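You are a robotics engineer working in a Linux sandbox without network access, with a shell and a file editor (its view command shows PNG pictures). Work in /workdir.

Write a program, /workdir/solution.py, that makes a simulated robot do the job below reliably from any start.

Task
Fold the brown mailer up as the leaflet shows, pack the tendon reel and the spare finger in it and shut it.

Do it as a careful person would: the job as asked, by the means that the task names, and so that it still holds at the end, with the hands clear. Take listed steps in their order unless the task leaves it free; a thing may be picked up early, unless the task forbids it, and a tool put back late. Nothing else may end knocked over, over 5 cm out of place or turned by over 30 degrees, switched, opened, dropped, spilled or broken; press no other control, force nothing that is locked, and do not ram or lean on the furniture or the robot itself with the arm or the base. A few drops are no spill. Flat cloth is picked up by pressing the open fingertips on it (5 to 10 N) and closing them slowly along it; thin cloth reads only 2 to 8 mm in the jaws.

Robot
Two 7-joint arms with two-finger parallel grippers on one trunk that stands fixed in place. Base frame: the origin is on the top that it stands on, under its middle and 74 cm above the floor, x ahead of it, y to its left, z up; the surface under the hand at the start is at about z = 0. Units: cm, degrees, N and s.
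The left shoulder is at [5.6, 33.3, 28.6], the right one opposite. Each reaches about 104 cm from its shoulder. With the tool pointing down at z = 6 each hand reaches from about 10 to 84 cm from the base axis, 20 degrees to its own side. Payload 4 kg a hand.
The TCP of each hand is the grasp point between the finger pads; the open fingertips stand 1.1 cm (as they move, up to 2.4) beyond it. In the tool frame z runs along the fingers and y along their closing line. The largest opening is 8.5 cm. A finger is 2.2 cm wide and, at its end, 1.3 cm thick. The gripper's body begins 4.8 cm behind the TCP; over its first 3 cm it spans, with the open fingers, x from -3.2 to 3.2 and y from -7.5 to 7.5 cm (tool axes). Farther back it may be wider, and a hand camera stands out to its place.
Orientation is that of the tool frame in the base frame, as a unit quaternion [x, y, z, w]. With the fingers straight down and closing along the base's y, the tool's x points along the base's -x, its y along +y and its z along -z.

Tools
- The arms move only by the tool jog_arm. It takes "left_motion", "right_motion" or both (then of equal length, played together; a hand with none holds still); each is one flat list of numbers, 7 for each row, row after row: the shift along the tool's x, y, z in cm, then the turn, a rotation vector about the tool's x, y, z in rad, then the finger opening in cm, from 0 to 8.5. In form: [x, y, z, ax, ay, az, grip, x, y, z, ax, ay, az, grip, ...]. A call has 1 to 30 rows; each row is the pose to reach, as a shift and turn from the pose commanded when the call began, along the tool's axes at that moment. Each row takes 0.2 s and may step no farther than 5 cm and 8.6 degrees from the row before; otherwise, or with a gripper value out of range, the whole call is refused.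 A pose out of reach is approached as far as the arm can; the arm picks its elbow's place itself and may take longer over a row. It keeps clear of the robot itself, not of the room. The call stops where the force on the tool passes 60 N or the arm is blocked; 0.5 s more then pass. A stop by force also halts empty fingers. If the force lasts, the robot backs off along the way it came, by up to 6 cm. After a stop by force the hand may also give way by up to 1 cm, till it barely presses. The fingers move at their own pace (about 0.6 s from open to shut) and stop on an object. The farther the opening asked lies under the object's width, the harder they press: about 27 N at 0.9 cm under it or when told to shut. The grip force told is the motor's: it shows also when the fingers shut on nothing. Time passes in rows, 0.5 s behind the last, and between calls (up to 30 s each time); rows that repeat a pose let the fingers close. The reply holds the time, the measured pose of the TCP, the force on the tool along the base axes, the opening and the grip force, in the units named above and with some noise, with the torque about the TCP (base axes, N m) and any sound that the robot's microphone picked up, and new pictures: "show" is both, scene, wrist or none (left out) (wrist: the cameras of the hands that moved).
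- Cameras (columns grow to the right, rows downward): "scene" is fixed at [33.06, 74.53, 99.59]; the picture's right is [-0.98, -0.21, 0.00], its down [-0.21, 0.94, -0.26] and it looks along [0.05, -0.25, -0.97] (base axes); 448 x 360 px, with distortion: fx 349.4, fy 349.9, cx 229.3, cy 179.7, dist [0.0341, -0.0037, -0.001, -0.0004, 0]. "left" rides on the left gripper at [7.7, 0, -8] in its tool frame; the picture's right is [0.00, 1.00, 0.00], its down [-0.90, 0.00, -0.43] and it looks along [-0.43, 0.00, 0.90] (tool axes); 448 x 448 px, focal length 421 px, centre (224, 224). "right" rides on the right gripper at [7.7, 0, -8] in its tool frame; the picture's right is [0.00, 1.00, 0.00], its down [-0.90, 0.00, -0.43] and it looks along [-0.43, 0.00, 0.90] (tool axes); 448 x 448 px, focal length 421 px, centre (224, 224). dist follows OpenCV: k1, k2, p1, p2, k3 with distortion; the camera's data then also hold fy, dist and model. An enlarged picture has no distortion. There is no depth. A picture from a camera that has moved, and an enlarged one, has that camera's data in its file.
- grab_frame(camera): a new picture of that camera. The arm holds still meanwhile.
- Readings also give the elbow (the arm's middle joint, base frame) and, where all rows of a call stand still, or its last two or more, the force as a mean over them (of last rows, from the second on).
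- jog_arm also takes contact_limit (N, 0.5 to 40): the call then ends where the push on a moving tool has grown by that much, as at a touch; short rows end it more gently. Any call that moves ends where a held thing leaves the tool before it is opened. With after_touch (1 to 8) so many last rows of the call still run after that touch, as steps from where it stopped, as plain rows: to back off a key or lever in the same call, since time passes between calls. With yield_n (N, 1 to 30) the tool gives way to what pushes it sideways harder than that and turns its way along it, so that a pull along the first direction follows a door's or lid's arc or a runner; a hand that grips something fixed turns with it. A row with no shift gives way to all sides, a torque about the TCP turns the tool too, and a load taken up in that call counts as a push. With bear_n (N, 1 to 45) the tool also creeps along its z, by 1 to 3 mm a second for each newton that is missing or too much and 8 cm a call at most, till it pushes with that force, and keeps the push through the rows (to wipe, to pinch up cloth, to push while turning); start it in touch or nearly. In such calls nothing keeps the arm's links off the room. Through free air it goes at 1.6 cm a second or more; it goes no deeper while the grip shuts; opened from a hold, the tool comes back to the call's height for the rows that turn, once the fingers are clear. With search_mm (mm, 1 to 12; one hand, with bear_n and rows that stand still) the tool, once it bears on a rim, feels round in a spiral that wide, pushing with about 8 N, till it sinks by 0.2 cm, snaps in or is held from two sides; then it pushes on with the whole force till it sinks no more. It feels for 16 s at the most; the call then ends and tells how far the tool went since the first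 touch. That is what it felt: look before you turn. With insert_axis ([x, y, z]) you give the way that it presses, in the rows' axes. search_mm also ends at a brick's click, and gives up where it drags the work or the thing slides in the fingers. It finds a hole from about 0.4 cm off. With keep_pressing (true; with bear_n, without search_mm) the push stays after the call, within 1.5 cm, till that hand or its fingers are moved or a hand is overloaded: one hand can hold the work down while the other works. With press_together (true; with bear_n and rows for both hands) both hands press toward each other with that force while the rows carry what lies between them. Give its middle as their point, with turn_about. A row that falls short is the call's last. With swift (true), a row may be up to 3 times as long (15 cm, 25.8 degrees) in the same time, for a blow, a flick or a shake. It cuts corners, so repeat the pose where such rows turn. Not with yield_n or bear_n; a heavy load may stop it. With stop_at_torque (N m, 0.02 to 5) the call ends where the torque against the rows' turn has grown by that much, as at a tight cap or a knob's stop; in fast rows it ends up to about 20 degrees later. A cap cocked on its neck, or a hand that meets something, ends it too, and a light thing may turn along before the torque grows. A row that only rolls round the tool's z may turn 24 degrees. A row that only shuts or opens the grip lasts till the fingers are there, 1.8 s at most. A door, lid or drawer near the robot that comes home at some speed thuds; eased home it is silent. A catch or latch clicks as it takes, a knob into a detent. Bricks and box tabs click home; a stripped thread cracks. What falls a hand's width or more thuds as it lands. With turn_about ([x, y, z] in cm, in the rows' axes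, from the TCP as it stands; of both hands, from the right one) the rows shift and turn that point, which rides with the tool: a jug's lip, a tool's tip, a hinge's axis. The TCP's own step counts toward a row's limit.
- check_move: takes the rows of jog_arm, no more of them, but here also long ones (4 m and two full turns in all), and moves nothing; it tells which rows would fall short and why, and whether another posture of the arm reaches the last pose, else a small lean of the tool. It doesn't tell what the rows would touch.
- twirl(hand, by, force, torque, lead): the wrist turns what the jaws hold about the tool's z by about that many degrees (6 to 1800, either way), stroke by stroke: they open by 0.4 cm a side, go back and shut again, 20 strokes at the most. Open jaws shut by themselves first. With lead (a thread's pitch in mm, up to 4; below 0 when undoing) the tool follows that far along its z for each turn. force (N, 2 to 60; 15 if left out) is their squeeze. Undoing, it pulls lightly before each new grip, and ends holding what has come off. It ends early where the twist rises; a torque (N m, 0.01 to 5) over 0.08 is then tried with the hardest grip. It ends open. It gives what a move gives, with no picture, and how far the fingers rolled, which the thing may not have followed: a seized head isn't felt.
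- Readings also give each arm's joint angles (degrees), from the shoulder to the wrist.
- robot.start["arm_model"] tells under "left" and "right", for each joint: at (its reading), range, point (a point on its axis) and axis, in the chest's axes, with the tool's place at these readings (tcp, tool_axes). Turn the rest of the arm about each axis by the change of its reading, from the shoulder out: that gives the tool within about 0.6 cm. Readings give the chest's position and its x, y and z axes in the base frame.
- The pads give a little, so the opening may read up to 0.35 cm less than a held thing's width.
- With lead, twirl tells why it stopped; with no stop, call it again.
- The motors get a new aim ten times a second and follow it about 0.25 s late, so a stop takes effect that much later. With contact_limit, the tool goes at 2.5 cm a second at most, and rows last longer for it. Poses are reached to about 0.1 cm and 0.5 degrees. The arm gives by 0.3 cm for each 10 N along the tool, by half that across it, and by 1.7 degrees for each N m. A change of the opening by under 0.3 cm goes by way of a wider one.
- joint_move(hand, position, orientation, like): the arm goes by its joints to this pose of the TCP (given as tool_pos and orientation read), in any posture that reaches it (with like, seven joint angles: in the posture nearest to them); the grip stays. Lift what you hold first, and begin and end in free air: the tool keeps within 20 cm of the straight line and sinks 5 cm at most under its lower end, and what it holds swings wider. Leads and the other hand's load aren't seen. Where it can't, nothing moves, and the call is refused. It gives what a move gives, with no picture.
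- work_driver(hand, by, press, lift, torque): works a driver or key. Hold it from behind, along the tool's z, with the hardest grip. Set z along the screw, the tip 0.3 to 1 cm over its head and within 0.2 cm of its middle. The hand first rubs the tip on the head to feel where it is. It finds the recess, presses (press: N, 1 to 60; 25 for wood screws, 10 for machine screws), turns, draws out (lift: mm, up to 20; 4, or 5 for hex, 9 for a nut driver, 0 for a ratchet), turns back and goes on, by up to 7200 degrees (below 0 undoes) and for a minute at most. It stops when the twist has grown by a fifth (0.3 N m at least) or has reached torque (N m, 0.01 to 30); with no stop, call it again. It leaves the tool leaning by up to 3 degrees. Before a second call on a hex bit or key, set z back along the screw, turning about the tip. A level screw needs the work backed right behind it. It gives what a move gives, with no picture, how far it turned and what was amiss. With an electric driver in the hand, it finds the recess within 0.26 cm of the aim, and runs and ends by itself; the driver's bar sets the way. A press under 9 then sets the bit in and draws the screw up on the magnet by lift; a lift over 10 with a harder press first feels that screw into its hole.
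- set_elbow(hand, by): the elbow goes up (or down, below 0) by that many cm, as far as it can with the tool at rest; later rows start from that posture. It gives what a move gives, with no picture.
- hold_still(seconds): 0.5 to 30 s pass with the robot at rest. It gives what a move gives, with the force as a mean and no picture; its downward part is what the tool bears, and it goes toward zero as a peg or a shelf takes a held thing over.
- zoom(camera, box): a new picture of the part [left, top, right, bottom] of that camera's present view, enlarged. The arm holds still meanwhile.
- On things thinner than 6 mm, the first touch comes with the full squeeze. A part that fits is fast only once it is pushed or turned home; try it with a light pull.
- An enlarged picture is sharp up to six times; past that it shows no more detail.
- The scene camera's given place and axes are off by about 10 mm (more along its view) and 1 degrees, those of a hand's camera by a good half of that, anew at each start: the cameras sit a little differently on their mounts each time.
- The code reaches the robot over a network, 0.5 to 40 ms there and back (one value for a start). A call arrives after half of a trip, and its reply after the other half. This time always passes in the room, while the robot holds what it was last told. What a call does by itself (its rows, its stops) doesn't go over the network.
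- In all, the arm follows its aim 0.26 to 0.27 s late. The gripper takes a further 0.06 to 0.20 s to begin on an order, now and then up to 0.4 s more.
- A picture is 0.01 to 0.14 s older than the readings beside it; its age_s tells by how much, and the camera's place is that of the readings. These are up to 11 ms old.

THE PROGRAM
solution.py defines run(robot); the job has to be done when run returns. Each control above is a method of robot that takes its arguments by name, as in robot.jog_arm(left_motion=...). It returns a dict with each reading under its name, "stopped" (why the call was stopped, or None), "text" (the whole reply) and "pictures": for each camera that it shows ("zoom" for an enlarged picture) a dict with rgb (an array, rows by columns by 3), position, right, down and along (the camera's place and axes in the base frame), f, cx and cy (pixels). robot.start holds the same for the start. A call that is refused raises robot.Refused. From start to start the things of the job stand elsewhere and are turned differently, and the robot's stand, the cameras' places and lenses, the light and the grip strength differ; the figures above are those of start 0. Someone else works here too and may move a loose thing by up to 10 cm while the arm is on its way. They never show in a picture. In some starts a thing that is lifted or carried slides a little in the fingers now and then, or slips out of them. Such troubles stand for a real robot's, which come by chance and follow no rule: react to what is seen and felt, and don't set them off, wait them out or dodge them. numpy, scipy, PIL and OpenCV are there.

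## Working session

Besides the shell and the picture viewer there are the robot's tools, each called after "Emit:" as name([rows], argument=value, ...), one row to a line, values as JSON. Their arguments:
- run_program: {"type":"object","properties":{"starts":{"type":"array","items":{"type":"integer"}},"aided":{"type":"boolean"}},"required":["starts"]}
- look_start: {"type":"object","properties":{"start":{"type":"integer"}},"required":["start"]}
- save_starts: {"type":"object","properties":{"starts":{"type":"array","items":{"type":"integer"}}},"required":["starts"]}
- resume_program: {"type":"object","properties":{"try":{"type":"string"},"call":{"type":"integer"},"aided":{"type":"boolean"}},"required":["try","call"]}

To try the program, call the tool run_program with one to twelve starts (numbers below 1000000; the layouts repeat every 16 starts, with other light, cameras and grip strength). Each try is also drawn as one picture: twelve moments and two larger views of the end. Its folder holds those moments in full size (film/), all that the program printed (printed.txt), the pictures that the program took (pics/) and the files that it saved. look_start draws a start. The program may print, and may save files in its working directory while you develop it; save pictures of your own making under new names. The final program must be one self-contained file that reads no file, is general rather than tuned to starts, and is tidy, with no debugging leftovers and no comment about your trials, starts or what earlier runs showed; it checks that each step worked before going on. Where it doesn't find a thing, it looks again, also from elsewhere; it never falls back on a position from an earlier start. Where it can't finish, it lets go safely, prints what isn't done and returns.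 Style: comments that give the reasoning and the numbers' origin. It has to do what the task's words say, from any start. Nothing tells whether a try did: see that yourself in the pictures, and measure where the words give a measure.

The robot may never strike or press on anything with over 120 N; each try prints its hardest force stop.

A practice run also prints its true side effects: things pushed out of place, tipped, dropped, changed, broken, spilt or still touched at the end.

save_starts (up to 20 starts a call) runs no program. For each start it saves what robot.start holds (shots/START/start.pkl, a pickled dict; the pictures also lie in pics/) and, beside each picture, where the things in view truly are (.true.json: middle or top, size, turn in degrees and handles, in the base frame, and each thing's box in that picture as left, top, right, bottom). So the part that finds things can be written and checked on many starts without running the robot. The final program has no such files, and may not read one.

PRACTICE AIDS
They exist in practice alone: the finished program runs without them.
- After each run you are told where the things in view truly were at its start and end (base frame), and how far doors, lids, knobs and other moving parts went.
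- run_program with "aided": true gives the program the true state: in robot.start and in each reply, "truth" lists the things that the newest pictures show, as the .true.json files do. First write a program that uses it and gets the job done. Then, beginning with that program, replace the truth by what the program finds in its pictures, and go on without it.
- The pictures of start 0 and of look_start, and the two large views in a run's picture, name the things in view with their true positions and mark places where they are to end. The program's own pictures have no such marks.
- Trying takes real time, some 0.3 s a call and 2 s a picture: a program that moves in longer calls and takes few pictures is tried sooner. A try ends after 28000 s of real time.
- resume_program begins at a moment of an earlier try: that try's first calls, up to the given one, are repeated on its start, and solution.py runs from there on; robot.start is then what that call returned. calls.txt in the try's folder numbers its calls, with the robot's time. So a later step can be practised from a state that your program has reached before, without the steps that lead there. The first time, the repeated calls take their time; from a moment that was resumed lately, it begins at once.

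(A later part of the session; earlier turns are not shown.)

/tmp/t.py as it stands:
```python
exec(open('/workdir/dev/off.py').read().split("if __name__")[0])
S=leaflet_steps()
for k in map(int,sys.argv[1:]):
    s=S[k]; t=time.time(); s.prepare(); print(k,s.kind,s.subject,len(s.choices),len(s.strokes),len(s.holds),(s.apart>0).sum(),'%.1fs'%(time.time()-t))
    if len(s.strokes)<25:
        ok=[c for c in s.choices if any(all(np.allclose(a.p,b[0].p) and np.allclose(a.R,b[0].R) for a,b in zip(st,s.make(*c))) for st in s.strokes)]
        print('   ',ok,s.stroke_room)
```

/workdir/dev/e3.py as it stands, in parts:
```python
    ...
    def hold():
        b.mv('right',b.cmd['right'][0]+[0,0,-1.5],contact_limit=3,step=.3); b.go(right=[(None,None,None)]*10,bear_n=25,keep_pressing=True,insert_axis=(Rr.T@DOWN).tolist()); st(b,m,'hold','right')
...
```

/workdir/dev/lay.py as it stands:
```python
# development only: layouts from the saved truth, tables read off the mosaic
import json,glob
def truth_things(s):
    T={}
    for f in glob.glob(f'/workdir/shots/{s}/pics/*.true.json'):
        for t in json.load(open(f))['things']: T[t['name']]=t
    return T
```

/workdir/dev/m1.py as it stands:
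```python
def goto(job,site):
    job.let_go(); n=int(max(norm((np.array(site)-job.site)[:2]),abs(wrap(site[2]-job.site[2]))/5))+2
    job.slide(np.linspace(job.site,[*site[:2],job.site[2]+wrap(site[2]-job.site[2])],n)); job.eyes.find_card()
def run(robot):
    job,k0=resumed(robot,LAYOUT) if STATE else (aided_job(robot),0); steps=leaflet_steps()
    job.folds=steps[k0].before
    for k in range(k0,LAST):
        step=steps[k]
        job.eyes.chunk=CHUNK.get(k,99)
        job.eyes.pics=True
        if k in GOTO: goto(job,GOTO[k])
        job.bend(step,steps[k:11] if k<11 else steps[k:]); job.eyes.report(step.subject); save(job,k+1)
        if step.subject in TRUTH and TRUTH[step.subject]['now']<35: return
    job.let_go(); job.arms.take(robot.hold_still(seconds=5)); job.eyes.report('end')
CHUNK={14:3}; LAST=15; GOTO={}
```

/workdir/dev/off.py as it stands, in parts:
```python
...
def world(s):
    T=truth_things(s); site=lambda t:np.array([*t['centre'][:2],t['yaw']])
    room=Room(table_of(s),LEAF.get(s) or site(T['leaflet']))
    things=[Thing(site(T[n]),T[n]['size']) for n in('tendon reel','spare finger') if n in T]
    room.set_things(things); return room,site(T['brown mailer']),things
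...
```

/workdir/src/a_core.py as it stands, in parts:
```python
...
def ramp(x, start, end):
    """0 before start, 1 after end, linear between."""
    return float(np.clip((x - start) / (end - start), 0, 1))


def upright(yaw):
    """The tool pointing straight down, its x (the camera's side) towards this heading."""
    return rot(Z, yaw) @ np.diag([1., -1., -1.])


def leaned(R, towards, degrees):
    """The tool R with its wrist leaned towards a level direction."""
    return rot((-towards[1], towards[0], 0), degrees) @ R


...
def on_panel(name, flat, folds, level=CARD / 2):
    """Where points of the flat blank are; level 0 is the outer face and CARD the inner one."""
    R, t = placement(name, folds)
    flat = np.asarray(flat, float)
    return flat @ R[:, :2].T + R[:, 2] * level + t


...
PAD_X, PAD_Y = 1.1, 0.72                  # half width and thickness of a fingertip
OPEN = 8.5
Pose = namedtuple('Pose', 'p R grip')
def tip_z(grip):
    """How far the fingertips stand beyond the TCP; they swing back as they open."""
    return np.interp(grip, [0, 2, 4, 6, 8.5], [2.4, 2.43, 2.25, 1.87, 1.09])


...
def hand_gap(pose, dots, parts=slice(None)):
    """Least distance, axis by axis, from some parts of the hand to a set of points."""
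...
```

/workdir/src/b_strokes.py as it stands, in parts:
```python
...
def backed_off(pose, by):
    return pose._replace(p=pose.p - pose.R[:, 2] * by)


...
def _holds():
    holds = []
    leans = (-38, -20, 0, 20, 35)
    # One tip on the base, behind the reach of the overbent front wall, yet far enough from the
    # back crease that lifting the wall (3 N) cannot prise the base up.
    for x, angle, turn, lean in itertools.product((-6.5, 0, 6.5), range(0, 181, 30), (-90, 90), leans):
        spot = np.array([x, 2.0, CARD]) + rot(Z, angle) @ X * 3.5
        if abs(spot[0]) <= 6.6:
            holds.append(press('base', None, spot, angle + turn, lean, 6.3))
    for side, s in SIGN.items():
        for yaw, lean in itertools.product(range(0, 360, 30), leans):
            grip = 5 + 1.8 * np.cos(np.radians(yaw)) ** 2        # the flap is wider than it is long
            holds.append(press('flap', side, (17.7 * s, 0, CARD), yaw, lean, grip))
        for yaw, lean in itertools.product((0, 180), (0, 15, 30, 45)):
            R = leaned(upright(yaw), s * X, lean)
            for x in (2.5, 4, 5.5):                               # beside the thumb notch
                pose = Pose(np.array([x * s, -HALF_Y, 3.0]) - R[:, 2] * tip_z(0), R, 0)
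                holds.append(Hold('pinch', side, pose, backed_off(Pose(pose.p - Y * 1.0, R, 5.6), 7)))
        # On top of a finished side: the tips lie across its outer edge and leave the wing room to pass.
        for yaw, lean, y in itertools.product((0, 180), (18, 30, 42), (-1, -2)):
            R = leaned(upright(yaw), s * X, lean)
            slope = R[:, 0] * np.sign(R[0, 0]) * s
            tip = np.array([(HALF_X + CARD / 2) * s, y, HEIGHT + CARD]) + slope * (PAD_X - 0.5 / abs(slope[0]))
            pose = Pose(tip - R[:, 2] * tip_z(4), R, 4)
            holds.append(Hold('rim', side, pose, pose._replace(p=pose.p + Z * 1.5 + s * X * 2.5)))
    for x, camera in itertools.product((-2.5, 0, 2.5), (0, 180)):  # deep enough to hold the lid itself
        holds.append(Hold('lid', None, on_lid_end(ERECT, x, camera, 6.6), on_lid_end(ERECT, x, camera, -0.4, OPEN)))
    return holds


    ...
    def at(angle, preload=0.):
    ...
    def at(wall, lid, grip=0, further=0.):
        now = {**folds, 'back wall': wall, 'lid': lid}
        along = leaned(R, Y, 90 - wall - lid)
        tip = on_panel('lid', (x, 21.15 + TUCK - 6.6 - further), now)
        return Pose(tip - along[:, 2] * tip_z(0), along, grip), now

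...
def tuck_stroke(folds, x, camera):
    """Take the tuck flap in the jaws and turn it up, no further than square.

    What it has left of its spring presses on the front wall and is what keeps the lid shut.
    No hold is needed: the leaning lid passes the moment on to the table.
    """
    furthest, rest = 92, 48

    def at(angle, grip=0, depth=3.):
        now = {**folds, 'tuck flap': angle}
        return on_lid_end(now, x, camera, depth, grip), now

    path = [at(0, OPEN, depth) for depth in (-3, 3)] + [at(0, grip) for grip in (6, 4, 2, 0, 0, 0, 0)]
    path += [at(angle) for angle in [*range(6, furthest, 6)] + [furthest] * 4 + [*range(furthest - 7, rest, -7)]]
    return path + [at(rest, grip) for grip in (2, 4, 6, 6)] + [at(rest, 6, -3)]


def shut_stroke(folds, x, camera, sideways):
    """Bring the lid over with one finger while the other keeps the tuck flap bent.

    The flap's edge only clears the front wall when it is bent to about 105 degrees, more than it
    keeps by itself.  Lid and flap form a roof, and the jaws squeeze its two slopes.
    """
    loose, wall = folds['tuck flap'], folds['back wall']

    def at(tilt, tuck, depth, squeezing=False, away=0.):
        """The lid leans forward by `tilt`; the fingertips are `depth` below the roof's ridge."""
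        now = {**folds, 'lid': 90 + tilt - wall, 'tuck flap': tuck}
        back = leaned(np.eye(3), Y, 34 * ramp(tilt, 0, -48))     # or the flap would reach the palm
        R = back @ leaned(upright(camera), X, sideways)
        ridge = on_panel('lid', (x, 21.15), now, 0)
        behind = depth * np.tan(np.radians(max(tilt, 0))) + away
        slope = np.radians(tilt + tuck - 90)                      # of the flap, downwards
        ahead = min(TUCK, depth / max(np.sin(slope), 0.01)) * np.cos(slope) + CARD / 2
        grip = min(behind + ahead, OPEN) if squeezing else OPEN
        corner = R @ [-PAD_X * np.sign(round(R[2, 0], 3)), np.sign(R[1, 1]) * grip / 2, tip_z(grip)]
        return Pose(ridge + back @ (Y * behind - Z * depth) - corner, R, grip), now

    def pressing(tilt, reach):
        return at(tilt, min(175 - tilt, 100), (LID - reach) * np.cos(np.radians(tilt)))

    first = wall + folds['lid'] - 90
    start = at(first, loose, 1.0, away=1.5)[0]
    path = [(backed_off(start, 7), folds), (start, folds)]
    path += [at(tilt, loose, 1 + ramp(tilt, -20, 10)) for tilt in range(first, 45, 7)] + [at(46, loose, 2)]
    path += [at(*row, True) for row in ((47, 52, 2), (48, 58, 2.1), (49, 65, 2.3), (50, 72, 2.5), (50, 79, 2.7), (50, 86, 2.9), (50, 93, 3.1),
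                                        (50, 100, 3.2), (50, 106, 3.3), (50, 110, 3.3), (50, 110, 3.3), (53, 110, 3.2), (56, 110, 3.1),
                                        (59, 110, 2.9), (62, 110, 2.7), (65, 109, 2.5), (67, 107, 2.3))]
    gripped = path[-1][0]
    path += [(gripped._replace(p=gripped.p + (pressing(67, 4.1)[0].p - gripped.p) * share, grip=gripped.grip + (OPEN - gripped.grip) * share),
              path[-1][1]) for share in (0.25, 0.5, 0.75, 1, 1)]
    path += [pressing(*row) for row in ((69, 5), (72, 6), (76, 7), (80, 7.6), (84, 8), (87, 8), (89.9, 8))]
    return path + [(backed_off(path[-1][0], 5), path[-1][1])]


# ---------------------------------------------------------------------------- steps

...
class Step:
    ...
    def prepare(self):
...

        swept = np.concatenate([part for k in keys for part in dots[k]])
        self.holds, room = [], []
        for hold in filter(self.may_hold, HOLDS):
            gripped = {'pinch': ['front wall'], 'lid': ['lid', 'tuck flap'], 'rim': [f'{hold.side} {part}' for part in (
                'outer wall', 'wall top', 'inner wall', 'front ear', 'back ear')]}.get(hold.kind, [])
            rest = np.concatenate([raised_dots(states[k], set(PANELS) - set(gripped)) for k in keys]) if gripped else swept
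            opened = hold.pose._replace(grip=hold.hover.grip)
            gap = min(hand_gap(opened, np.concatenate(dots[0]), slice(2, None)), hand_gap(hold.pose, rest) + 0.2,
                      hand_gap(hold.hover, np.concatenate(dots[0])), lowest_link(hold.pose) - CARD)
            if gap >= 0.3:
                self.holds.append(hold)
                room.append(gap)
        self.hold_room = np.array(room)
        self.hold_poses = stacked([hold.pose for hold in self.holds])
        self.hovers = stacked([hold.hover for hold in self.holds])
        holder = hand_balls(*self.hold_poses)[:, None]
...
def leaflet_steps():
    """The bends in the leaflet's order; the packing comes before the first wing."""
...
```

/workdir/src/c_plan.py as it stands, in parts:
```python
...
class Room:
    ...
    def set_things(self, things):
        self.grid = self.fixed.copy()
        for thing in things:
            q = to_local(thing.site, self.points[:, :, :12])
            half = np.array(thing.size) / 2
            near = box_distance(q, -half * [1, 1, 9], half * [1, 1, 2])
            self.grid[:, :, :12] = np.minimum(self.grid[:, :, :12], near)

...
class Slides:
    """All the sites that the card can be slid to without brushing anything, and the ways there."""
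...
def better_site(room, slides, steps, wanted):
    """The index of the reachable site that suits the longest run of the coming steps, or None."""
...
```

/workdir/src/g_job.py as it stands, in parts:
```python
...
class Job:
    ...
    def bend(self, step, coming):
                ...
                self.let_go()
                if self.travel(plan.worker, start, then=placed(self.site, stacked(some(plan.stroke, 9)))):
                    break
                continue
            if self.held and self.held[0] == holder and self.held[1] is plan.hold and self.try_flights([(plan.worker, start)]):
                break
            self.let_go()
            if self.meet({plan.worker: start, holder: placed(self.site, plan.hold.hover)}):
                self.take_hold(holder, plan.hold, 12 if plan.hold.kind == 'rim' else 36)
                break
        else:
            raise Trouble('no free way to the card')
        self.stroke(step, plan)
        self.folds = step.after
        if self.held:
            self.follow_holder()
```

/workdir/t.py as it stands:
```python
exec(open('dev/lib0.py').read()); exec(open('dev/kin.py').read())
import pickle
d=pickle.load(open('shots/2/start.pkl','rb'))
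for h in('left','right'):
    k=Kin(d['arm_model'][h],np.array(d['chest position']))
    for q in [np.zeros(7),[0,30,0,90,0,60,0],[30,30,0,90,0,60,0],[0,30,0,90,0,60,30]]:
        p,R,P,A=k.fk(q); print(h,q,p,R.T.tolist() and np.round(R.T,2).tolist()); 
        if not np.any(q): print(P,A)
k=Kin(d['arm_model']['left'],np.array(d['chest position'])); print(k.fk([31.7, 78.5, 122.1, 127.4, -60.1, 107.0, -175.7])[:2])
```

Emit:
resume_program(try="054_start2", call=264, aided=true)

```text
start 2: the program ran to its end; ended at 682 s after 50 calls; force stops 0; side effects: none; picture: runs/055_start2/film.png
truly, at the start (base frame, cm): brown mailer middle [27.5, 43.4, 0.1], turned -108.0 degrees; tendon reel middle [49.2, 59.3, 0.9], turned 172.0 degrees; brown mailer inside top [27.9, 43.3, 0.3], turned -108.0 degrees; spare finger middle [38.3, 64.7, 1.0], turned -44.0 degrees; brown mailer back wall middle [35.3, 40.9, 0.1], turned to -0.0 degrees (shut 90.0, open 0.0); leaflet middle [57.6, 15.3, 13.3], turned -138.0 degrees; brown mailer left back ear middle [38.4, 51.0, 0.1], turned to 0.0 degrees (shut 90.0, open 0.0); brown mailer lid middle [42.9, 38.4, 0.1], turned to -0.0 degrees (shut 90.0, open 0.0); brown mailer left lid wing middle [46.0, 47.8, 0.1], turned to 0.0 degrees (shut 90.0, open 0.0); brown mailer left outer wall middle [31.2, 54.6, 0.1], turned to -0.0 degrees (shut 90.0, open 0.0); brown mailer left wall top middle [32.2, 57.7, 0.1], turned to -0.0 degrees (shut 90.0, open 0.0); brown mailer tuck flap middle [50.2, 36.0, 0.1], turned to -0.0 degrees (shut 90.0, open 0.0); brown mailer right back ear middle [31.8, 30.8, 0.1], turned to 0.0 degrees (shut 90.0, open 0.0); brown mailer right lid wing middle [39.8, 28.9, 0.1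], turned to 0.0 degrees (shut 90.0, open 0.0); brown mailer left inner wall middle [33.2, 60.8, 0.1], turned to -0.0 degrees (shut 90.0, open 0.0); brown mailer front wall middle [19.8, 45.9, 0.1], turned to 0.0 degrees (shut 90.0, open 0.0)
truly, at the end (base frame, cm): brown mailer middle [53.0, 32.8, 4.8], turned 114.0 degrees; tendon reel middle [49.2, 59.3, 0.9], turned 172.0 degrees; spare finger middle [38.3, 64.7, 1.0], turned -44.0 degrees; brown mailer right lid wing middle [38.0, 34.3, 3.5], turned to 95.6 degrees (shut 90.0, open 0.0); brown mailer left lid wing middle [44.2, 20.6, 3.5], turned to 94.1 degrees (shut 90.0, open 0.0); brown mailer lid middle [41.7, 27.7, 1.4], turned to -39.9 degrees (shut 90.0, open 0.0); brown mailer tuck flap middle [35.1, 24.8, 1.4], turned to 43.8 degrees (shut 90.0, open 0.0); brown mailer left wall top middle [51.4, 22.8, 7.2], turned to 83.7 degrees (shut 90.0, open 0.0); brown mailer right wall top middle [44.4, 38.2, 7.2], turned to 82.5 degrees (shut 90.0, open 0.0); brown mailer front wall middle [52.4, 32.5, 10.7], turned to 89.8 degrees (shut 90.0, open 0.0); brown mailer left inner wall middle [53.7, 24.2, 6.0], turned to 95.6 degrees (shut 90.0, open 0.0); brown mailer left outer wall middle [54.0, 23.7, 6.0], turned to 89.6 degrees (shut 90.0, open 0.0); brown mailer back wall middle [48.6, 30.8, 1.4], turned to 91.3 degrees (shut 90.0, open 0.0); brown mailer right inner wall middle [47.0, 39.0, 6.0], turned to 96.7 degrees (shut 90.0, open 0.0); brown mailer right outer wall middle [46.8, 39.6, 6.0], turned to 89.6 degrees (shut 90.0, open 0.0); brown mailer right front ear middle [48.2, 39.9, 8.6], turned to 89.5 degrees (shut 90.0, open 0.0)
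truly, parts that move: brown mailer back wall turns from 90 (shut) to 0 (open) degrees: -0 at the start, -0 to 91.3 on the way, 91.3 at the end; brown mailer left back ear turns from 90 (shut) to 0 (open) degrees: 0 at the start, 0 to 89.5 on the way, 89.5 at the end; brown mailer lid turns from 90 (shut) to 0 (open) degrees: -0 at the start, -61.2 to -0 on the way, -39.9 at the end; brown mailer left lid wing turns from 90 (shut) to 0 (open) degrees: 0 at the start, 0 to 169.2 on the way, 94.1 at the end; brown mailer left outer wall turns from 90 (shut) to 0 (open) degrees: -0 at the start, -0 to 89.6 on the way, 89.6 at the end; brown mailer left wall top turns from 90 (shut) to 0 (open) degrees: -0 at the start, -0 to 83.7 on the way, 83.7 at the end; brown mailer tuck flap turns from 90 (shut) to 0 (open) degrees: -0 at the start, -0.6 to 76.9 on the way, 43.8 at the end; brown mailer right back ear turns from 90 (shut) to 0 (open) degrees: 0 at the start, 0 to 90.1 on the way, 89.5 at the end
  site error [-0.73  0.  ] -0.1
   bw=83 e=0.0,0.0,0.0 fw=90 lbe=89 lfe=90 lid=-42 liw=96 low=90 lwing=94 lwt=84 rbe=89 rfe=89 riw=96 row=90 rwing=96 rwt=83 tf=44
   e=-0.5,0.1,-0.1 rbe=90 rfe=90
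lid: right margin 2.0 axis [-0.    0.56  0.83] cam [1. 0. 0.] tip [-2.5   8.32 13.21] | hold rim [ 9.3  -1.    6.19] [ 0.67 -0.    0.74] | offset [0. 0. 0.] call 283
   3/45 z3 F [0.6 0.1 0.5] err [-0.15 -0.19  0.12] g 8.50 lid=-24 H [ 3. -1. 10.]
   6/45 z4 F [-0.  -0.6 -0.5] err [-0.14 -0.05  0.08] g 8.50 bw=87 e=-0.9,-3.4,-0.1 lid=-31 rbe=89 rfe=89 H [ 0. -1. -2.]
   9/45 z5 F [ 1.  -0.6  1.5] err [-0.02 -0.05  0.06] g 8.50 bw=88 e=-0.6,-6.5,0.9 lid=-33 tf=46 H [-1. -0. -1.]
   12/45 z6 F [-0.4  1.5  2.4] err [ 0.03 -0.01  0.03] g 8.50 bw=91 e=-0.5,-9.6,1.9 lbe=90 lid=-43 rbe=90 rfe=90 riw=97 rwt=82 tf=56 H [ 0.  0. -0.]
   15/45 z7 F [1.7 0.6 1.9] err [-0.2  -0.11  0.12] g 8.50 e=-0.5,-12.7,2.9 lid=-56 tf=69 H [ 1. -0.  0.]
   18/45 z8 F [ 0.3 -0.   0.9] err [-0.21  0.01  0.  ] g 7.82 e=-0.2,-13.6,3.9 lid=-61 tf=65 H [-0. -0.  0.]
   21/45 z9 F [-0.2 -0.   0.6] err [-0.23 -0.01  0.01] g 6.35 e=0.1,-15.4,3.9 lid=-52 tf=49 H [ 0.  0. -0.]
   24/45 z10 F [-0.2  0.1  0.2] err [-0.03  0.01 -0.06] g 5.56 e=0.2,-15.7,2.9 lid=-47 tf=45 H [-1. -1.  0.]
   27/45 z11 F [ 0.4  0.  -0.4] err [-0.11 -0.03 -0.12] g 5.44 e=-0.0,-16.0,2.9 lid=-44 tf=48 H [ 0.  1. -0.]
   30/45 z12 F [0.4 1.5 0.9] err [-0.08 -0.03 -0.06] g 5.49 e=-0.3,-16.9,0.9 tf=52 H [0. 0. 1.]
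   33/45 z13 F [0.9 0.4 0.1] err [-0.08  0.04 -0.05] g 6.47 e=-0.4,-18.0,-0.1 lid=-43 tf=45 H [ 1. -1.  0.]
   36/45 z14 F [ 1.   0.7 -0.5] err [-0.14 -0.03 -0.08] g 8.50 e=-0.4,-18.3,-0.1 tf=44 H [ 1.  0. -0.]
   39/45 z15 F [-0.1 -0.1  0.4] err [-0.15  0.06 -0.07] g 8.50 e=-0.2,-19.9,0.9 H [-0. -0. -1.]
   42/45 z16 F [ 0.2 -0.2 -0.1] err [-0.24  0.02 -0.14] g 8.50 e=0.5,-22.8,2.9 H [-1. -0. -0.]
   45/45 z17 F [ 0.1  0.2 -0.4] err [-0.29  0.19 -0.05] g 8.50 e=0.5,-20.8,2.9 lid=-40 H [-0.  0.  0.]
== lid t=682 call 314 z18: bw=91 fw=90 lbe=90 lfe=90 liw=96 lwing=94 low=90 lwt=84 lid=-40 rbe=90 rfe=90 riw=97 rwing=96 row=90 rwt=82 tf=44 | site [ 33.66  24.81 110.99] err [  0.54 -20.92] 3.0 66
```

```bash
cd /workdir && ./sheet v/a.png 3 0.9 runs/055_start2/z0[1-6]*.png
```

```text
(no output)
```

View /workdir/v/a.png

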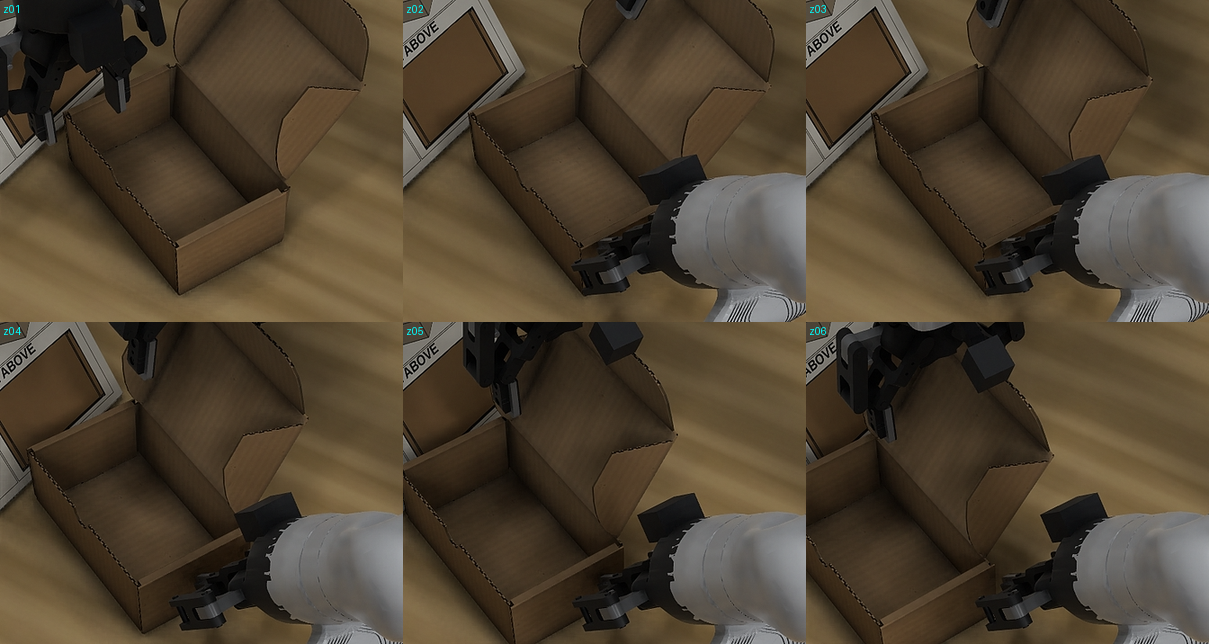

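```bash
cd /workdir && python - <<'EOF'
p='src/b_strokes.py'; s=open(p).read()
s=s.replace("itertools.product((0, 180), (18, 30, 42), (-1, -2))","itertools.product((0, 180), (12, 20), (0, -1.5))")
s=s.replace("slope * (PAD_X - 0.5 / abs(slope[0]))","slope * (PAD_X - 0.7)")
s=s.replace("        # On top of a finished side: the tips lie across its outer edge and leave the wing room to pass.\n","        # On top of a finished side: the tips lie across its outer edge and leave the wing room to pass.\n        # Leaned further, they would squeeze the box out sideways.\n")
s=s.replace("hand_gap(hold.pose, rest) + 0.2,","hand_gap(hold.pose, rest) + (0.5 if hold.kind == 'rim' else 0.2),")
open(p,'w').write(s)
EOF
python /tmp/t.py 14; cat > /tmp/o2.py <<'EOF'
exec(open('/workdir/dev/off.py').read().split("if __name__")[0])
S=leaflet_steps(); room,site,things=world(2); room.set_things([]); site=np.array([33.6,34.3,131.])
print(S[14].prepare().hold_room)
sl=Slides(room,site,S[14].before); c=better_site(room,sl,S[14:],.9); print(sl.sites[c],sl.cost[c])
EOF
python /tmp/o2.py
```

```text
14 shut lid 30 30 6 74 1.3s
[0.6 0.8 0.8 0.6 0.8 0.8]
[ 33.6  34.3 411. ] 16.0
```

```bash
cd /workdir && ./rs runs/054_start2 14 dev/m1.py
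```

```text
resume 054_start2 call 264
```

Emit:
resume_program(try="054_start2", call=264, aided=true)

```text
start 2: the program ran to its end; ended at 678 s after 52 calls; force stops 0; side effects: wh mailer flap is still touched; picture: runs/056_start2/film.png
truly, at the start (base frame, cm): brown mailer middle [27.5, 43.4, 0.1], turned -108.0 degrees; tendon reel middle [49.2, 59.3, 0.9], turned 172.0 degrees; brown mailer inside top [27.9, 43.3, 0.3], turned -108.0 degrees; spare finger middle [38.3, 64.7, 1.0], turned -44.0 degrees; brown mailer back wall middle [35.3, 40.9, 0.1], turned to -0.0 degrees (shut 90.0, open 0.0); leaflet middle [57.6, 15.3, 13.3], turned -138.0 degrees; brown mailer left back ear middle [38.4, 51.0, 0.1], turned to 0.0 degrees (shut 90.0, open 0.0); brown mailer lid middle [42.9, 38.4, 0.1], turned to -0.0 degrees (shut 90.0, open 0.0); brown mailer left lid wing middle [46.0, 47.8, 0.1], turned to 0.0 degrees (shut 90.0, open 0.0); brown mailer left outer wall middle [31.2, 54.6, 0.1], turned to -0.0 degrees (shut 90.0, open 0.0); brown mailer left wall top middle [32.2, 57.7, 0.1], turned to -0.0 degrees (shut 90.0, open 0.0); brown mailer tuck flap middle [50.2, 36.0, 0.1], turned to -0.0 degrees (shut 90.0, open 0.0); brown mailer right back ear middle [31.8, 30.8, 0.1], turned to 0.0 degrees (shut 90.0, open 0.0); brown mailer right lid wing middle [39.8, 28.9, 0.1], turned to 0.0 degrees (shut 90.0, open 0.0); brown mailer left inner wall middle [33.2, 60.8, 0.1], turned to -0.0 degrees (shut 90.0, open 0.0); brown mailer front wall middle [19.8, 45.9, 0.1], turned to 0.0 degrees (shut 90.0, open 0.0)
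truly, at the end (base frame, cm): brown mailer middle [32.3, 20.8, 0.1], turned 83.0 degrees; tendon reel middle [49.2, 59.3, 0.9], turned 172.0 degrees; brown mailer inside top [31.9, 20.8, 0.3], turned 83.0 degrees; spare finger middle [38.3, 64.7, 1.0], turned -44.0 degrees; brown mailer tuck flap middle [37.8, 20.1, 13.0], turned to -17.3 degrees (shut 90.0, open 0.0); brown mailer right wall top middle [33.3, 29.2, 6.2], turned to 83.0 degrees (shut 90.0, open 0.0); brown mailer right lid wing middle [33.7, 28.2, 6.7], turned to 95.6 degrees (shut 90.0, open 0.0); brown mailer right outer wall middle [33.4, 29.5, 3.2], turned to 89.6 degrees (shut 90.0, open 0.0); brown mailer right inner wall middle [33.3, 28.8, 3.3], turned to 96.2 degrees (shut 90.0, open 0.0); brown mailer right back ear middle [30.5, 29.5, 2.9], turned to 89.5 degrees (shut 90.0, open 0.0); brown mailer lid middle [31.7, 20.9, 8.6], turned to 59.6 degrees (shut 90.0, open 0.0); brown mailer front wall middle [37.4, 20.2, 3.1], turned to 89.9 degrees (shut 90.0, open 0.0); brown mailer left lid wing middle [31.9, 13.2, 6.7], turned to 94.2 degrees (shut 90.0, open 0.0); brown mailer left wall top middle [31.3, 12.4, 6.2], turned to 83.8 degrees (shut 90.0, open 0.0); brown mailer left inner wall middle [31.4, 12.7, 3.3], turned to 95.5 degrees (shut 90.0, open 0.0); brown mailer left outer wall middle [31.3, 12.1, 3.2], turned to 89.6 degrees (shut 90.0, open 0.0)
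truly, parts that move: brown mailer back wall turns from 90 (shut) to 0 (open) degrees: -0 at the start, -0 to 91.3 on the way, 91.3 at the end; brown mailer left back ear turns from 90 (shut) to 0 (open) degrees: 0 at the start, 0 to 89.5 on the way, 89.5 at the end; brown mailer lid turns from 90 (shut) to 0 (open) degrees: -0 at the start, -41.7 to 83.4 on the way, 59.6 at the end; brown mailer left lid wing turns from 90 (shut) to 0 (open) degrees: 0 at the start, 0 to 94.3 on the way, 94.2 at the end; brown mailer left outer wall turns from 90 (shut) to 0 (open) degrees: -0 at the start, -0 to 89.6 on the way, 89.6 at the end; brown mailer left wall top turns from 90 (shut) to 0 (open) degrees: -0 at the start, -0 to 83.8 on the way, 83.8 at the end; brown mailer tuck flap turns from 90 (shut) to 0 (open) degrees: -0 at the start, -61.9 to 44.8 on the way, -17.3 at the end; brown mailer right back ear turns from 90 (shut) to 0 (open) degrees: 0 at the start, 0 to 89.6 on the way, 89.5 at the end
  site error [-0.84  0.06] 0.0
   bw=83 e=0.0,0.0,0.0 fw=90 lbe=89 lfe=89 lid=-42 liw=96 low=90 lwing=94 lwt=84 rbe=89 rfe=89 riw=96 row=90 rwing=96 rwt=83 tf=44
   e=0.0,-0.0,0.2 tf=45
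lid: right margin 2.1 axis [-0.17  0.55  0.82] cam [0.98 0.1  0.14] tip [-1.19  8.44 13.39] | hold rim [9.28 0.   6.39] [ 0.34 -0.    0.94] | offset [0. 0. 0.] call 280
   3/45 z3 F [-0.  -0.6 -0.5] err [-0.04 -0.08  0.04] g 8.50 bw=84 lid=-27 tf=44 H [ 0.  2. 11.]
   6/45 z4 F [ 0.6  0.4 -0.6] err [-0.06  0.05  0.06] g 8.50 bw=91 lbe=90 lid=-19 rbe=90 H [ 2.  1. 12.]
   9/45 z5 F [-4.1  1.7  7.6] err [-0.08  0.    0.39] g 8.50 e=0.0,-0.1,0.2 lid=1 tf=38 H [ 1.  1. 12.]
   12/45 z6 F [-1.9 -2.9  8.9] err [-0.05 -0.32  0.66] g 8.50 bw=83 lid=36 tf=5 H [ 1. -0. 11.]
   15/45 z7 F [-4.  -3.2  5.2] err [-0.4  -0.52  0.33] g 8.50 e=-0.2,0.5,-3.8 lid=57 rbe=89 tf=-22 H [-0.  1. 12.]
   18/45 z8 F [-0.6  0.3  1.7] err [-0.21  0.07 -0.12] g 7.94 e=-0.2,0.6,-3.8 lid=48 rbe=90 tf=0 H [-0.  1. 12.]
   21/45 z9 F [-1.  -1.7  3.9] err [-0.27 -0.3   0.23] g 6.42 e=-0.3,1.0,-5.8 lid=64 rbe=89 tf=-23 H [ 0.  1. 11.]
   24/45 z10 F [-1.8 -2.1  3.3] err [-0.14 -0.21  0.09] g 5.61 e=-0.4,1.3,-7.8 lid=69 rbe=90 tf=-47 H [ 1.  1. 13.]
   27/45 z11 F [-0.4 -2.4  3.3] err [-0.11 -0.21  0.07] g 5.41 lid=71 tf=-52 H [ 1.  2. 12.]
   30/45 z12 F [-2.7 -1.7  4.2] err [-0.15 -0.19  0.07] g 5.63 lid=77 tf=-60 H [ 1.  1. 13.]
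   33/45 z13 F [-2.6 -0.4  3.2] err [-0.24 -0.11 -0.  ] g 6.52 lid=81 tf=-62 H [ 1.  1. 12.]
   36/45 z14 F [-2.  -2.2  1.2] err [-0.22 -0.21 -0.03] g 8.50 lid=83 tf=-50 H [ 2.  0. 12.]
   39/45 z15 F [-0.4  1.6  1. ] err [-0.09  0.1  -0.03] g 8.50 lid=72 tf=-18 H [ 1.  2. 12.]
   42/45 z16 F [-0.8  1.   1.3] err [-0.26  0.05 -0.08] g 8.50 bw=91 e=-0.4,1.2,-7.8 lid=83 H [ 0.  1. 13.]
   45/45 z17 F [-0.1  0.8  0. ] err [-0.33  0.12 -0.08] g 8.50 lid=60 tf=-17 H [ 1.  1. 13.]
== lid t=668 call 311 z18: bw=91 fw=90 lbe=90 lfe=89 liw=96 lwing=94 low=90 lwt=84 lid=60 rbe=90 rfe=89 riw=96 rwing=96 row=90 rwt=83 tf=-17 | site [33.45 21.17 90.82] err [-0.36  1.15] -7.8 0
== end t=678 call 316 z19: bw=91 fw=90 lbe=90 lfe=89 liw=96 lwing=94 low=90 lwt=84 lid=60 rbe=90 rfe=89 riw=96 rwing=96 row=90 rwt=83 tf=-17 | site [33.48 21.17 90.81] err [-0.36  1.19] -7.8 0
```

```bash
cd /workdir && ./sheet v/a.png 4 0.85 runs/056_start2/z0[2-9]*.png runs/056_start2/z1[0168]*.png
```

```text
(no output)
```

View /workdir/v/a.png

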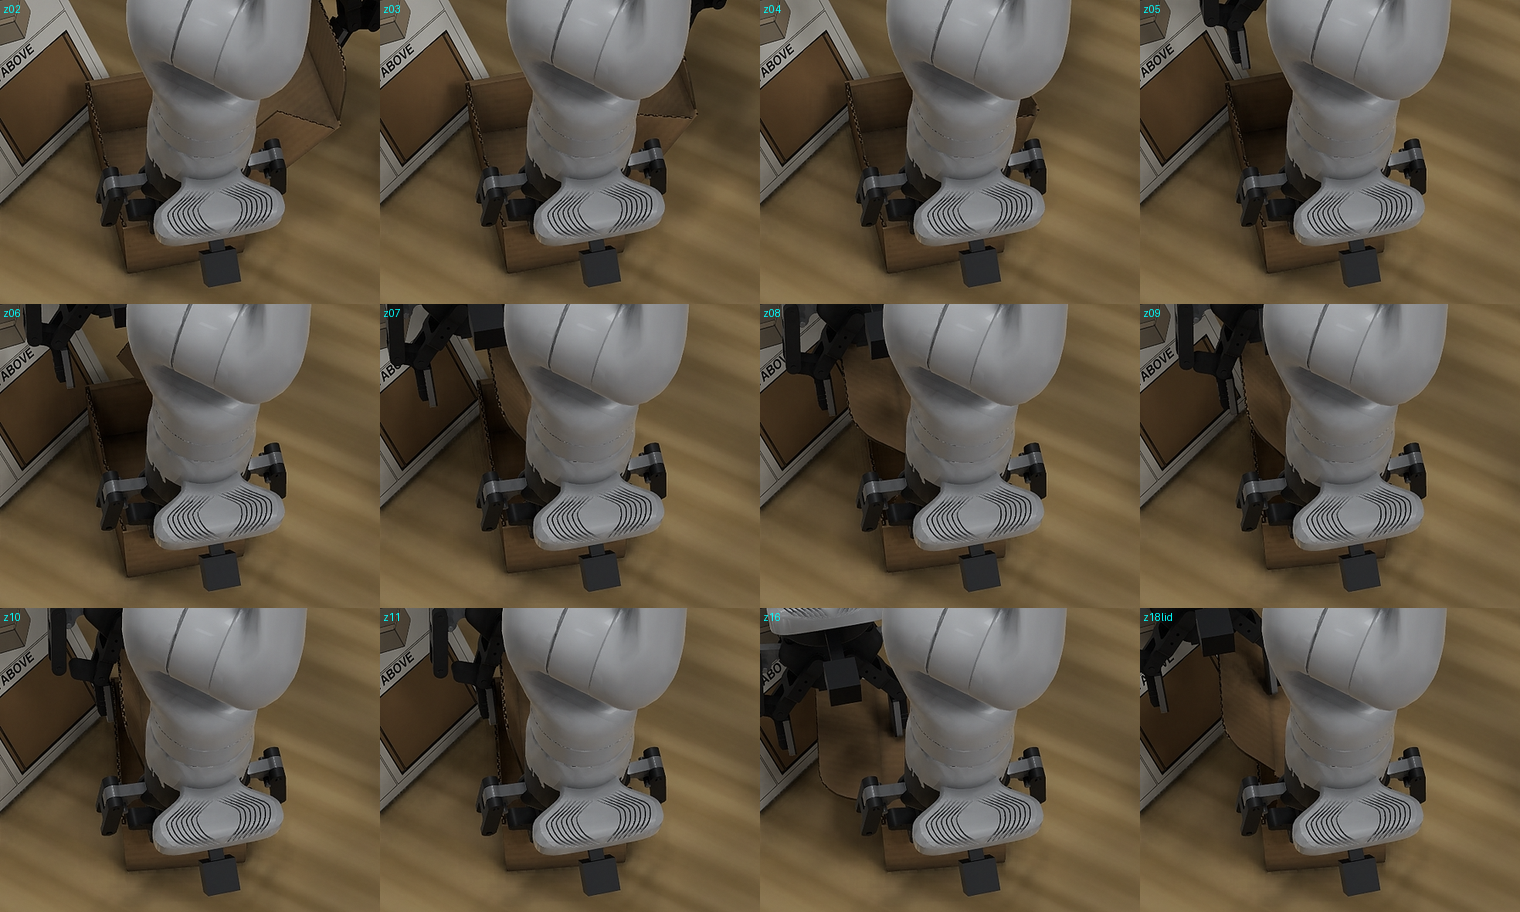

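```bash
cd /workdir && python - <<'EOF'
p='src/b_strokes.py'; s=open(p).read()
s=s.replace("34 * ramp(tilt, 0, -48))     #","46 * ramp(tilt, 10, -40))    #")
s=s.replace("at(tilt, loose, 1 + ramp(tilt, -20, 10)) for tilt","at(tilt, loose, 1 + ramp(tilt, 10, 35)) for tilt")
s=s.replace("furthest, rest = 92, 48","furthest, rest = 92, 44")
open(p,'w').write(s)
p='src/g_job.py'; s=open(p).read()
s=s.replace("12 if plan.hold.kind == 'rim'","20 if plan.hold.kind == 'rim'")
open(p,'w').write(s)
EOF
python dev/diag.py 14 3; python /tmp/o2.py; ./rs runs/054_start2 14 dev/m1.py
```

```text
47 rows; ok 30 of 30
   (1.31, 31, 'lid', 2, (2.5, 180, 0))
   (1.31, 31, 'lid', 2, (2.5, 0, 0))
   (1.31, 31, 'lid', 2, (0, 180, 0))
[]
[0.3 0.3 0.6 0.8 0.8 0.6 0.8 0.8 0.3 0.3]
[ 33.6  28.3 471. ] 7.65685424949238
resume 054_start2 call 264
```

Emit:
resume_program(try="054_start2", call=264, aided=true)

```text
start 2: the program ran to its end; ended at 672 s after 50 calls; force stops 0; side effects: wh mailer lid is still touched; wh mailer flap is still touched; wh mailer right side is still touched; wh mailer right roll is still touched; picture: runs/057_start2/film.png
truly, at the start (base frame, cm): brown mailer middle [27.5, 43.4, 0.1], turned -108.0 degrees; tendon reel middle [49.2, 59.3, 0.9], turned 172.0 degrees; brown mailer inside top [27.9, 43.3, 0.3], turned -108.0 degrees; spare finger middle [38.3, 64.7, 1.0], turned -44.0 degrees; brown mailer back wall middle [35.3, 40.9, 0.1], turned to -0.0 degrees (shut 90.0, open 0.0); leaflet middle [57.6, 15.3, 13.3], turned -138.0 degrees; brown mailer left back ear middle [38.4, 51.0, 0.1], turned to 0.0 degrees (shut 90.0, open 0.0); brown mailer lid middle [42.9, 38.4, 0.1], turned to -0.0 degrees (shut 90.0, open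 0.0); brown mailer left lid wing middle [46.0, 47.8, 0.1], turned to 0.0 degrees (shut 90.0, open 0.0); brown mailer left outer wall middle [31.2, 54.6, 0.1], turned to -0.0 degrees (shut 90.0, open 0.0); brown mailer left wall top middle [32.2, 57.7, 0.1], turned to -0.0 degrees (shut 90.0, open 0.0); brown mailer tuck flap middle [50.2, 36.0, 0.1], turned to -0.0 degrees (shut 90.0, open 0.0); brown mailer right back ear middle [31.8, 30.8, 0.1], turned to 0.0 degrees (shut 90.0, open 0.0); brown mailer right lid wing middle [39.8, 28.9, 0.1], turned to 0.0 degrees (shut 90.0, open 0.0); brown mailer left inner wall middle [33.2, 60.8, 0.1], turned to -0.0 degrees (shut 90.0, open 0.0); brown mailer front wall middle [19.8, 45.9, 0.1], turned to 0.0 degrees (shut 90.0, open 0.0)
truly, at the end (base frame, cm): brown mailer middle [38.7, 29.0, 0.2], turned 129.0 degrees; tendon reel middle [49.2, 59.3, 0.9], turned 172.0 degrees; brown mailer inside top [38.4, 28.7, 0.3], turned 129.0 degrees; spare finger middle [38.3, 64.7, 1.0], turned -44.0 degrees; brown mailer right wall top middle [33.4, 35.5, 6.2], turned to 83.6 degrees (shut 90.0, open 0.0); brown mailer tuck flap middle [40.1, 30.2, 15.2], turned to 66.1 degrees (shut 90.0, open 0.0); brown mailer right lid wing middle [33.3, 34.3, 9.8], turned to 95.6 degrees (shut 90.0, open 0.0); brown mailer lid middle [36.4, 27.2, 10.8], turned to 23.3 degrees (shut 90.0, open 0.0); brown mailer right outer wall middle [33.2, 35.7, 3.2], turned to 90.2 degrees (shut 90.0, open 0.0); brown mailer right inner wall middle [33.6, 35.3, 3.3], turned to 95.7 degrees (shut 90.0, open 0.0); brown mailer left lid wing middle [42.8, 22.6, 9.9], turned to 94.2 degrees (shut 90.0, open 0.0); brown mailer right back ear middle [31.2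, 33.7, 2.9], turned to 89.7 degrees (shut 90.0, open 0.0); brown mailer left wall top middle [44.0, 22.4, 6.3], turned to 83.6 degrees (shut 90.0, open 0.0); brown mailer front wall middle [42.7, 32.2, 3.1], turned to 90.0 degrees (shut 90.0, open 0.0); brown mailer left inner wall middle [43.8, 22.7, 3.4], turned to 95.6 degrees (shut 90.0, open 0.0); brown mailer left outer wall middle [44.2, 22.2, 3.2], turned to 89.6 degrees (shut 90.0, open 0.0)
truly, parts that move: brown mailer back wall turns from 90 (shut) to 0 (open) degrees: -0 at the start, -0 to 91.3 on the way, 91.3 at the end; brown mailer left back ear turns from 90 (shut) to 0 (open) degrees: 0 at the start, 0 to 89.5 on the way, 89.5 at the end; brown mailer lid turns from 90 (shut) to 0 (open) degrees: -0 at the start, -41.5 to 40.4 on the way, 23.3 at the end; brown mailer left lid wing turns from 90 (shut) to 0 (open) degrees: 0 at the start, 0 to 94.3 on the way, 94.2 at the end; brown mailer left outer wall turns from 90 (shut) to 0 (open) degrees: -0 at the start, -0 to 89.6 on the way, 89.6 at the end; brown mailer left wall top turns from 90 (shut) to 0 (open) degrees: -0 at the start, -0 to 83.7 on the way, 83.6 at the end; brown mailer tuck flap turns from 90 (shut) to 0 (open) degrees: -0 at the start, -0 to 88.6 on the way, 66.1 at the end; brown mailer right back ear turns from 90 (shut) to 0 (open) degrees: 0 at the start, 0 to 90.2 on the way, 89.7 at the end
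   ~ left hand out of reach, approached as far as the arm can: row 1
   elbow left [21.78 33.27 67.59] [21.96, 36.39, 67.51]
  site error [-0.71 -0.03] -0.0
   bw=83 e=0.0,0.0,0.0 fw=90 lbe=89 lfe=90 lid=-42 liw=96 low=90 lwing=94 lwt=84 rbe=89 rfe=89 riw=96 row=90 rwing=96 rwt=83 tf=44
   ~ right hand out of reach, approached as far as the arm can: row 1
   elbow right [  3.46 -12.89  65.46] [-2.45, -13.57, 65.08]
   e=0.0,0.0,0.1
lid: right margin 1.8 axis [-0.17  0.71  0.68] cam [0.98 0.12 0.12] tip [-1.19  8.68 14.35] | hold rim [ 9.28 -1.5   6.39] [ 0.34 -0.    0.94] | offset [0. 0. 0.] call 282
   3/45 z3 F [-0.3  1.  -0.1] err [-0.1  -0.1   0.02] g 8.50 bw=84 lid=-26 rbe=90 H [ 0.  1. 20.]
   6/45 z4 F [ 0.2 -0.1  0. ] err [-0.07 -0.07 -0.05] g 8.50 bw=91 e=-0.0,-0.1,0.1 lbe=90 lid=-17 H [-0.  2. 20.]
   9/45 z5 F [-0.2  0.9  0.2] err [ 0.    0.04 -0.12] g 8.50 lid=2 H [-0.  0. 20.]
   12/45 z6 F [-0.4  1.   0.6] err [-0.06  0.04 -0.22] g 8.50 lid=23 H [ 1.  1. 21.]
   15/45 z7 F [-0.7  1.7  0. ] err [-0.15 -0.02 -0.13] g 8.50 lid=40 H [ 0.  1. 21.]
   18/45 z8 F [-1.1  1.8  4.3] err [-0.19  0.15 -0.06] g 8.12 tf=49 H [ 0.  1. 20.]
   21/45 z9 F [-4.   5.8 20.2] err [-0.14  0.27  1.16] g 7.25 lid=26 tf=70 H [-0.  2. 21.]
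   24/45 z10 F [-6.4  5.3 25.4] err [-0.13  0.18  1.59] g 6.89 lid=20 tf=80 H [ 1.  1. 20.]
   27/45 z11 F [-7.1  6.  28.2] err [-0.1   0.18  1.78] g 6.89 tf=81 H [ 0.  1. 20.]
   30/45 z12 F [-7.8  7.7 29.4] err [-0.07  0.42  1.86] g 6.96 lid=21 tf=88 H [ 0.  0. 19.]
   33/45 z13 F [-6.9  9.8 27.3] err [-0.03  0.57  1.69] g 7.37 e=0.0,-0.2,0.1 lid=25 tf=89 H [ 1.  0. 20.]
   36/45 z14 F [-6.4 11.1 18. ] err [-0.12  0.64  0.87] g 8.50 e=-0.0,-0.3,1.1 lid=34 tf=77 H [ 2.  0. 19.]
   39/45 z15 F [-6.9 16.  14.2] err [-0.09  1.19  0.53] g 8.50 e=0.2,-1.5,4.1 lid=35 tf=78 H [ 5. -5. 21.]
   stop: stopped in row 3 (left hand): the held thing left the tool; the commanded pose is now the measured one
   42/45 z16 F [-9.5 22.6 25.5] err [0.19 1.59 1.54] g 8.50 e=0.4,-3.2,8.1 lid=34 rwt=84 tf=76 H [ 8. -8. 21.]
   45/45 z17 F [-1.5  0.3  2.1] err [ 0.11 -0.06 -0.09] g 8.50 e=-0.4,-4.9,18.1 lid=23 tf=66 H [ 1. -6. 17.]
== lid t=672 call 314 z18: bw=91 fw=90 lbe=90 lfe=90 liw=96 lwing=94 low=90 lwt=84 lid=23 rbe=90 rfe=89 riw=96 rwing=96 row=90 rwt=84 tf=66 | site [ 34.52  28.04 111.41] err [-0.63 -4.24] 17.6 0
```

```bash
cd /workdir && python - <<'EOF'
p='src/b_strokes.py'; s=open(p).read()
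a=s.index("def shut_stroke("); b=s.index("# ---------------------------------------------------------------------------- steps")
s=s[:a]+'''def shut_stroke(folds, x, camera, sideways):
    """Bring the lid over with one fingertip while the other keeps the tuck flap bent.

    The flap's edge only clears the front wall when it is bent to 106 degrees, more than it keeps
    by itself.  Lid and flap form a roof, and the half open jaws come down on its two slopes.
    """
    loose, first = folds['tuck flap'], folds['back wall'] + folds['lid'] - 90

    def at(tilt, tuck, lean, behind=1.2, grip=OPEN):
        """The lid leans forward by `tilt`, the hand back by `lean`; the rear tip is so far `behind` the ridge."""
        wall = np.interp(tilt, [first, -25, 25, 45], [folds['back wall'], 91, 91, 88])
        now = {**folds, 'back wall': wall, 'lid': 90 + tilt - wall, 'tuck flap': tuck}
        R = leaned(leaned(upright(camera), X, sideways), Y, lean)
        corner = R @ [-PAD_X * np.sign(round(R[2, 0], 3)), np.sign(R[1, 1]) * grip / 2, tip_z(grip)]
        return Pose(on_panel('lid', (x, 21.15 - behind), now, 0) - corner, R, grip), now

    def roof(tilt, tuck, lean):
        """The front tip is 3.6 cm down the flap; the rule of sines gives the rest."""
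        front, rear, ridge = np.sin(np.radians([tilt + tuck - 90 + lean, 90 - tilt - lean, tuck]))
        return at(tilt, tuck, lean, 3.6 * front / rear, 3.6 * ridge / rear)

    start = at(first, loose, 46)[0]
    start = start._replace(p=start.p + Y * 1.5 - Z)
    path = [(backed_off(start, 7), folds), (start, folds)]
    path += [at(tilt, loose, np.interp(tilt, [first, 22], [46, 38])) for tilt in range(first, 22, 7)]
    path += [at(22, loose, 38, grip=grip) for grip in (7, 5.5, 4.7, 4.7)]
    knots = np.array([(24, loose, 32), (32, 62, 18), (39, 76, 8), (45, 90, 0), (49, 102, 0), (51, 110, 0), (57, 110, -6), (64, 110, -13)])
    path += [roof(*row) for a, b in zip(knots, knots[1:]) for row in np.linspace(a, b, 3, endpoint=False)] + [roof(*knots[-1])]
    path += [at(64, 108, lean, 4.9, grip) for lean, grip in ((-9, 5.6), (-4, 6.5), (0, 7.5), (0, OPEN), (0, OPEN))]
    path += [at(tilt, min(180 - tilt, 105), 0, 4.9) for tilt in (68, 72, 76, 80, 84, 87, 90, 90)]
    return path + [(backed_off(path[-1][0], 5), path[-1][1])]


'''+s[b:]
s=s.replace("furthest, rest = 92, 44","furthest, rest = 100, 48")
s=s.replace("pose = Pose(tip - R[:, 2] * tip_z(4), R, 4)","pose = Pose(tip - R[:, 2] * tip_z(5.5), R, 5.5)")
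s=s.replace("itertools.product((0, 180), (12, 20), (0, -1.5))","itertools.product((0, 180), (15, 22), (0.5, -1))")
open(p,'w').write(s)
p='src/g_job.py'; s=open(p).read()
s=s.replace("20 if plan.hold.kind == 'rim'","25 if plan.hold.kind == 'rim'")
open(p,'w').write(s)
EOF
python dev/diag.py 14 3; python /tmp/o2.py; ./rs runs/054_start2 14 dev/m1.py
```

```text
52 rows; ok 30 of 30
   (1.47, 2, 'tuck flap', 6, (2.5, 180, 0))
   (1.47, 2, 'tuck flap', 6, (2.5, 0, 0))
   (1.47, 2, 'tuck flap', 6, (0, 180, 0))
[]
[0.4 0.4 0.3 0.8 0.9 0.4 0.3 0.8 0.9 0.4]
[ 39.6  28.3 461. ] 10.392304845413262
resume 054_start2 call 264
```

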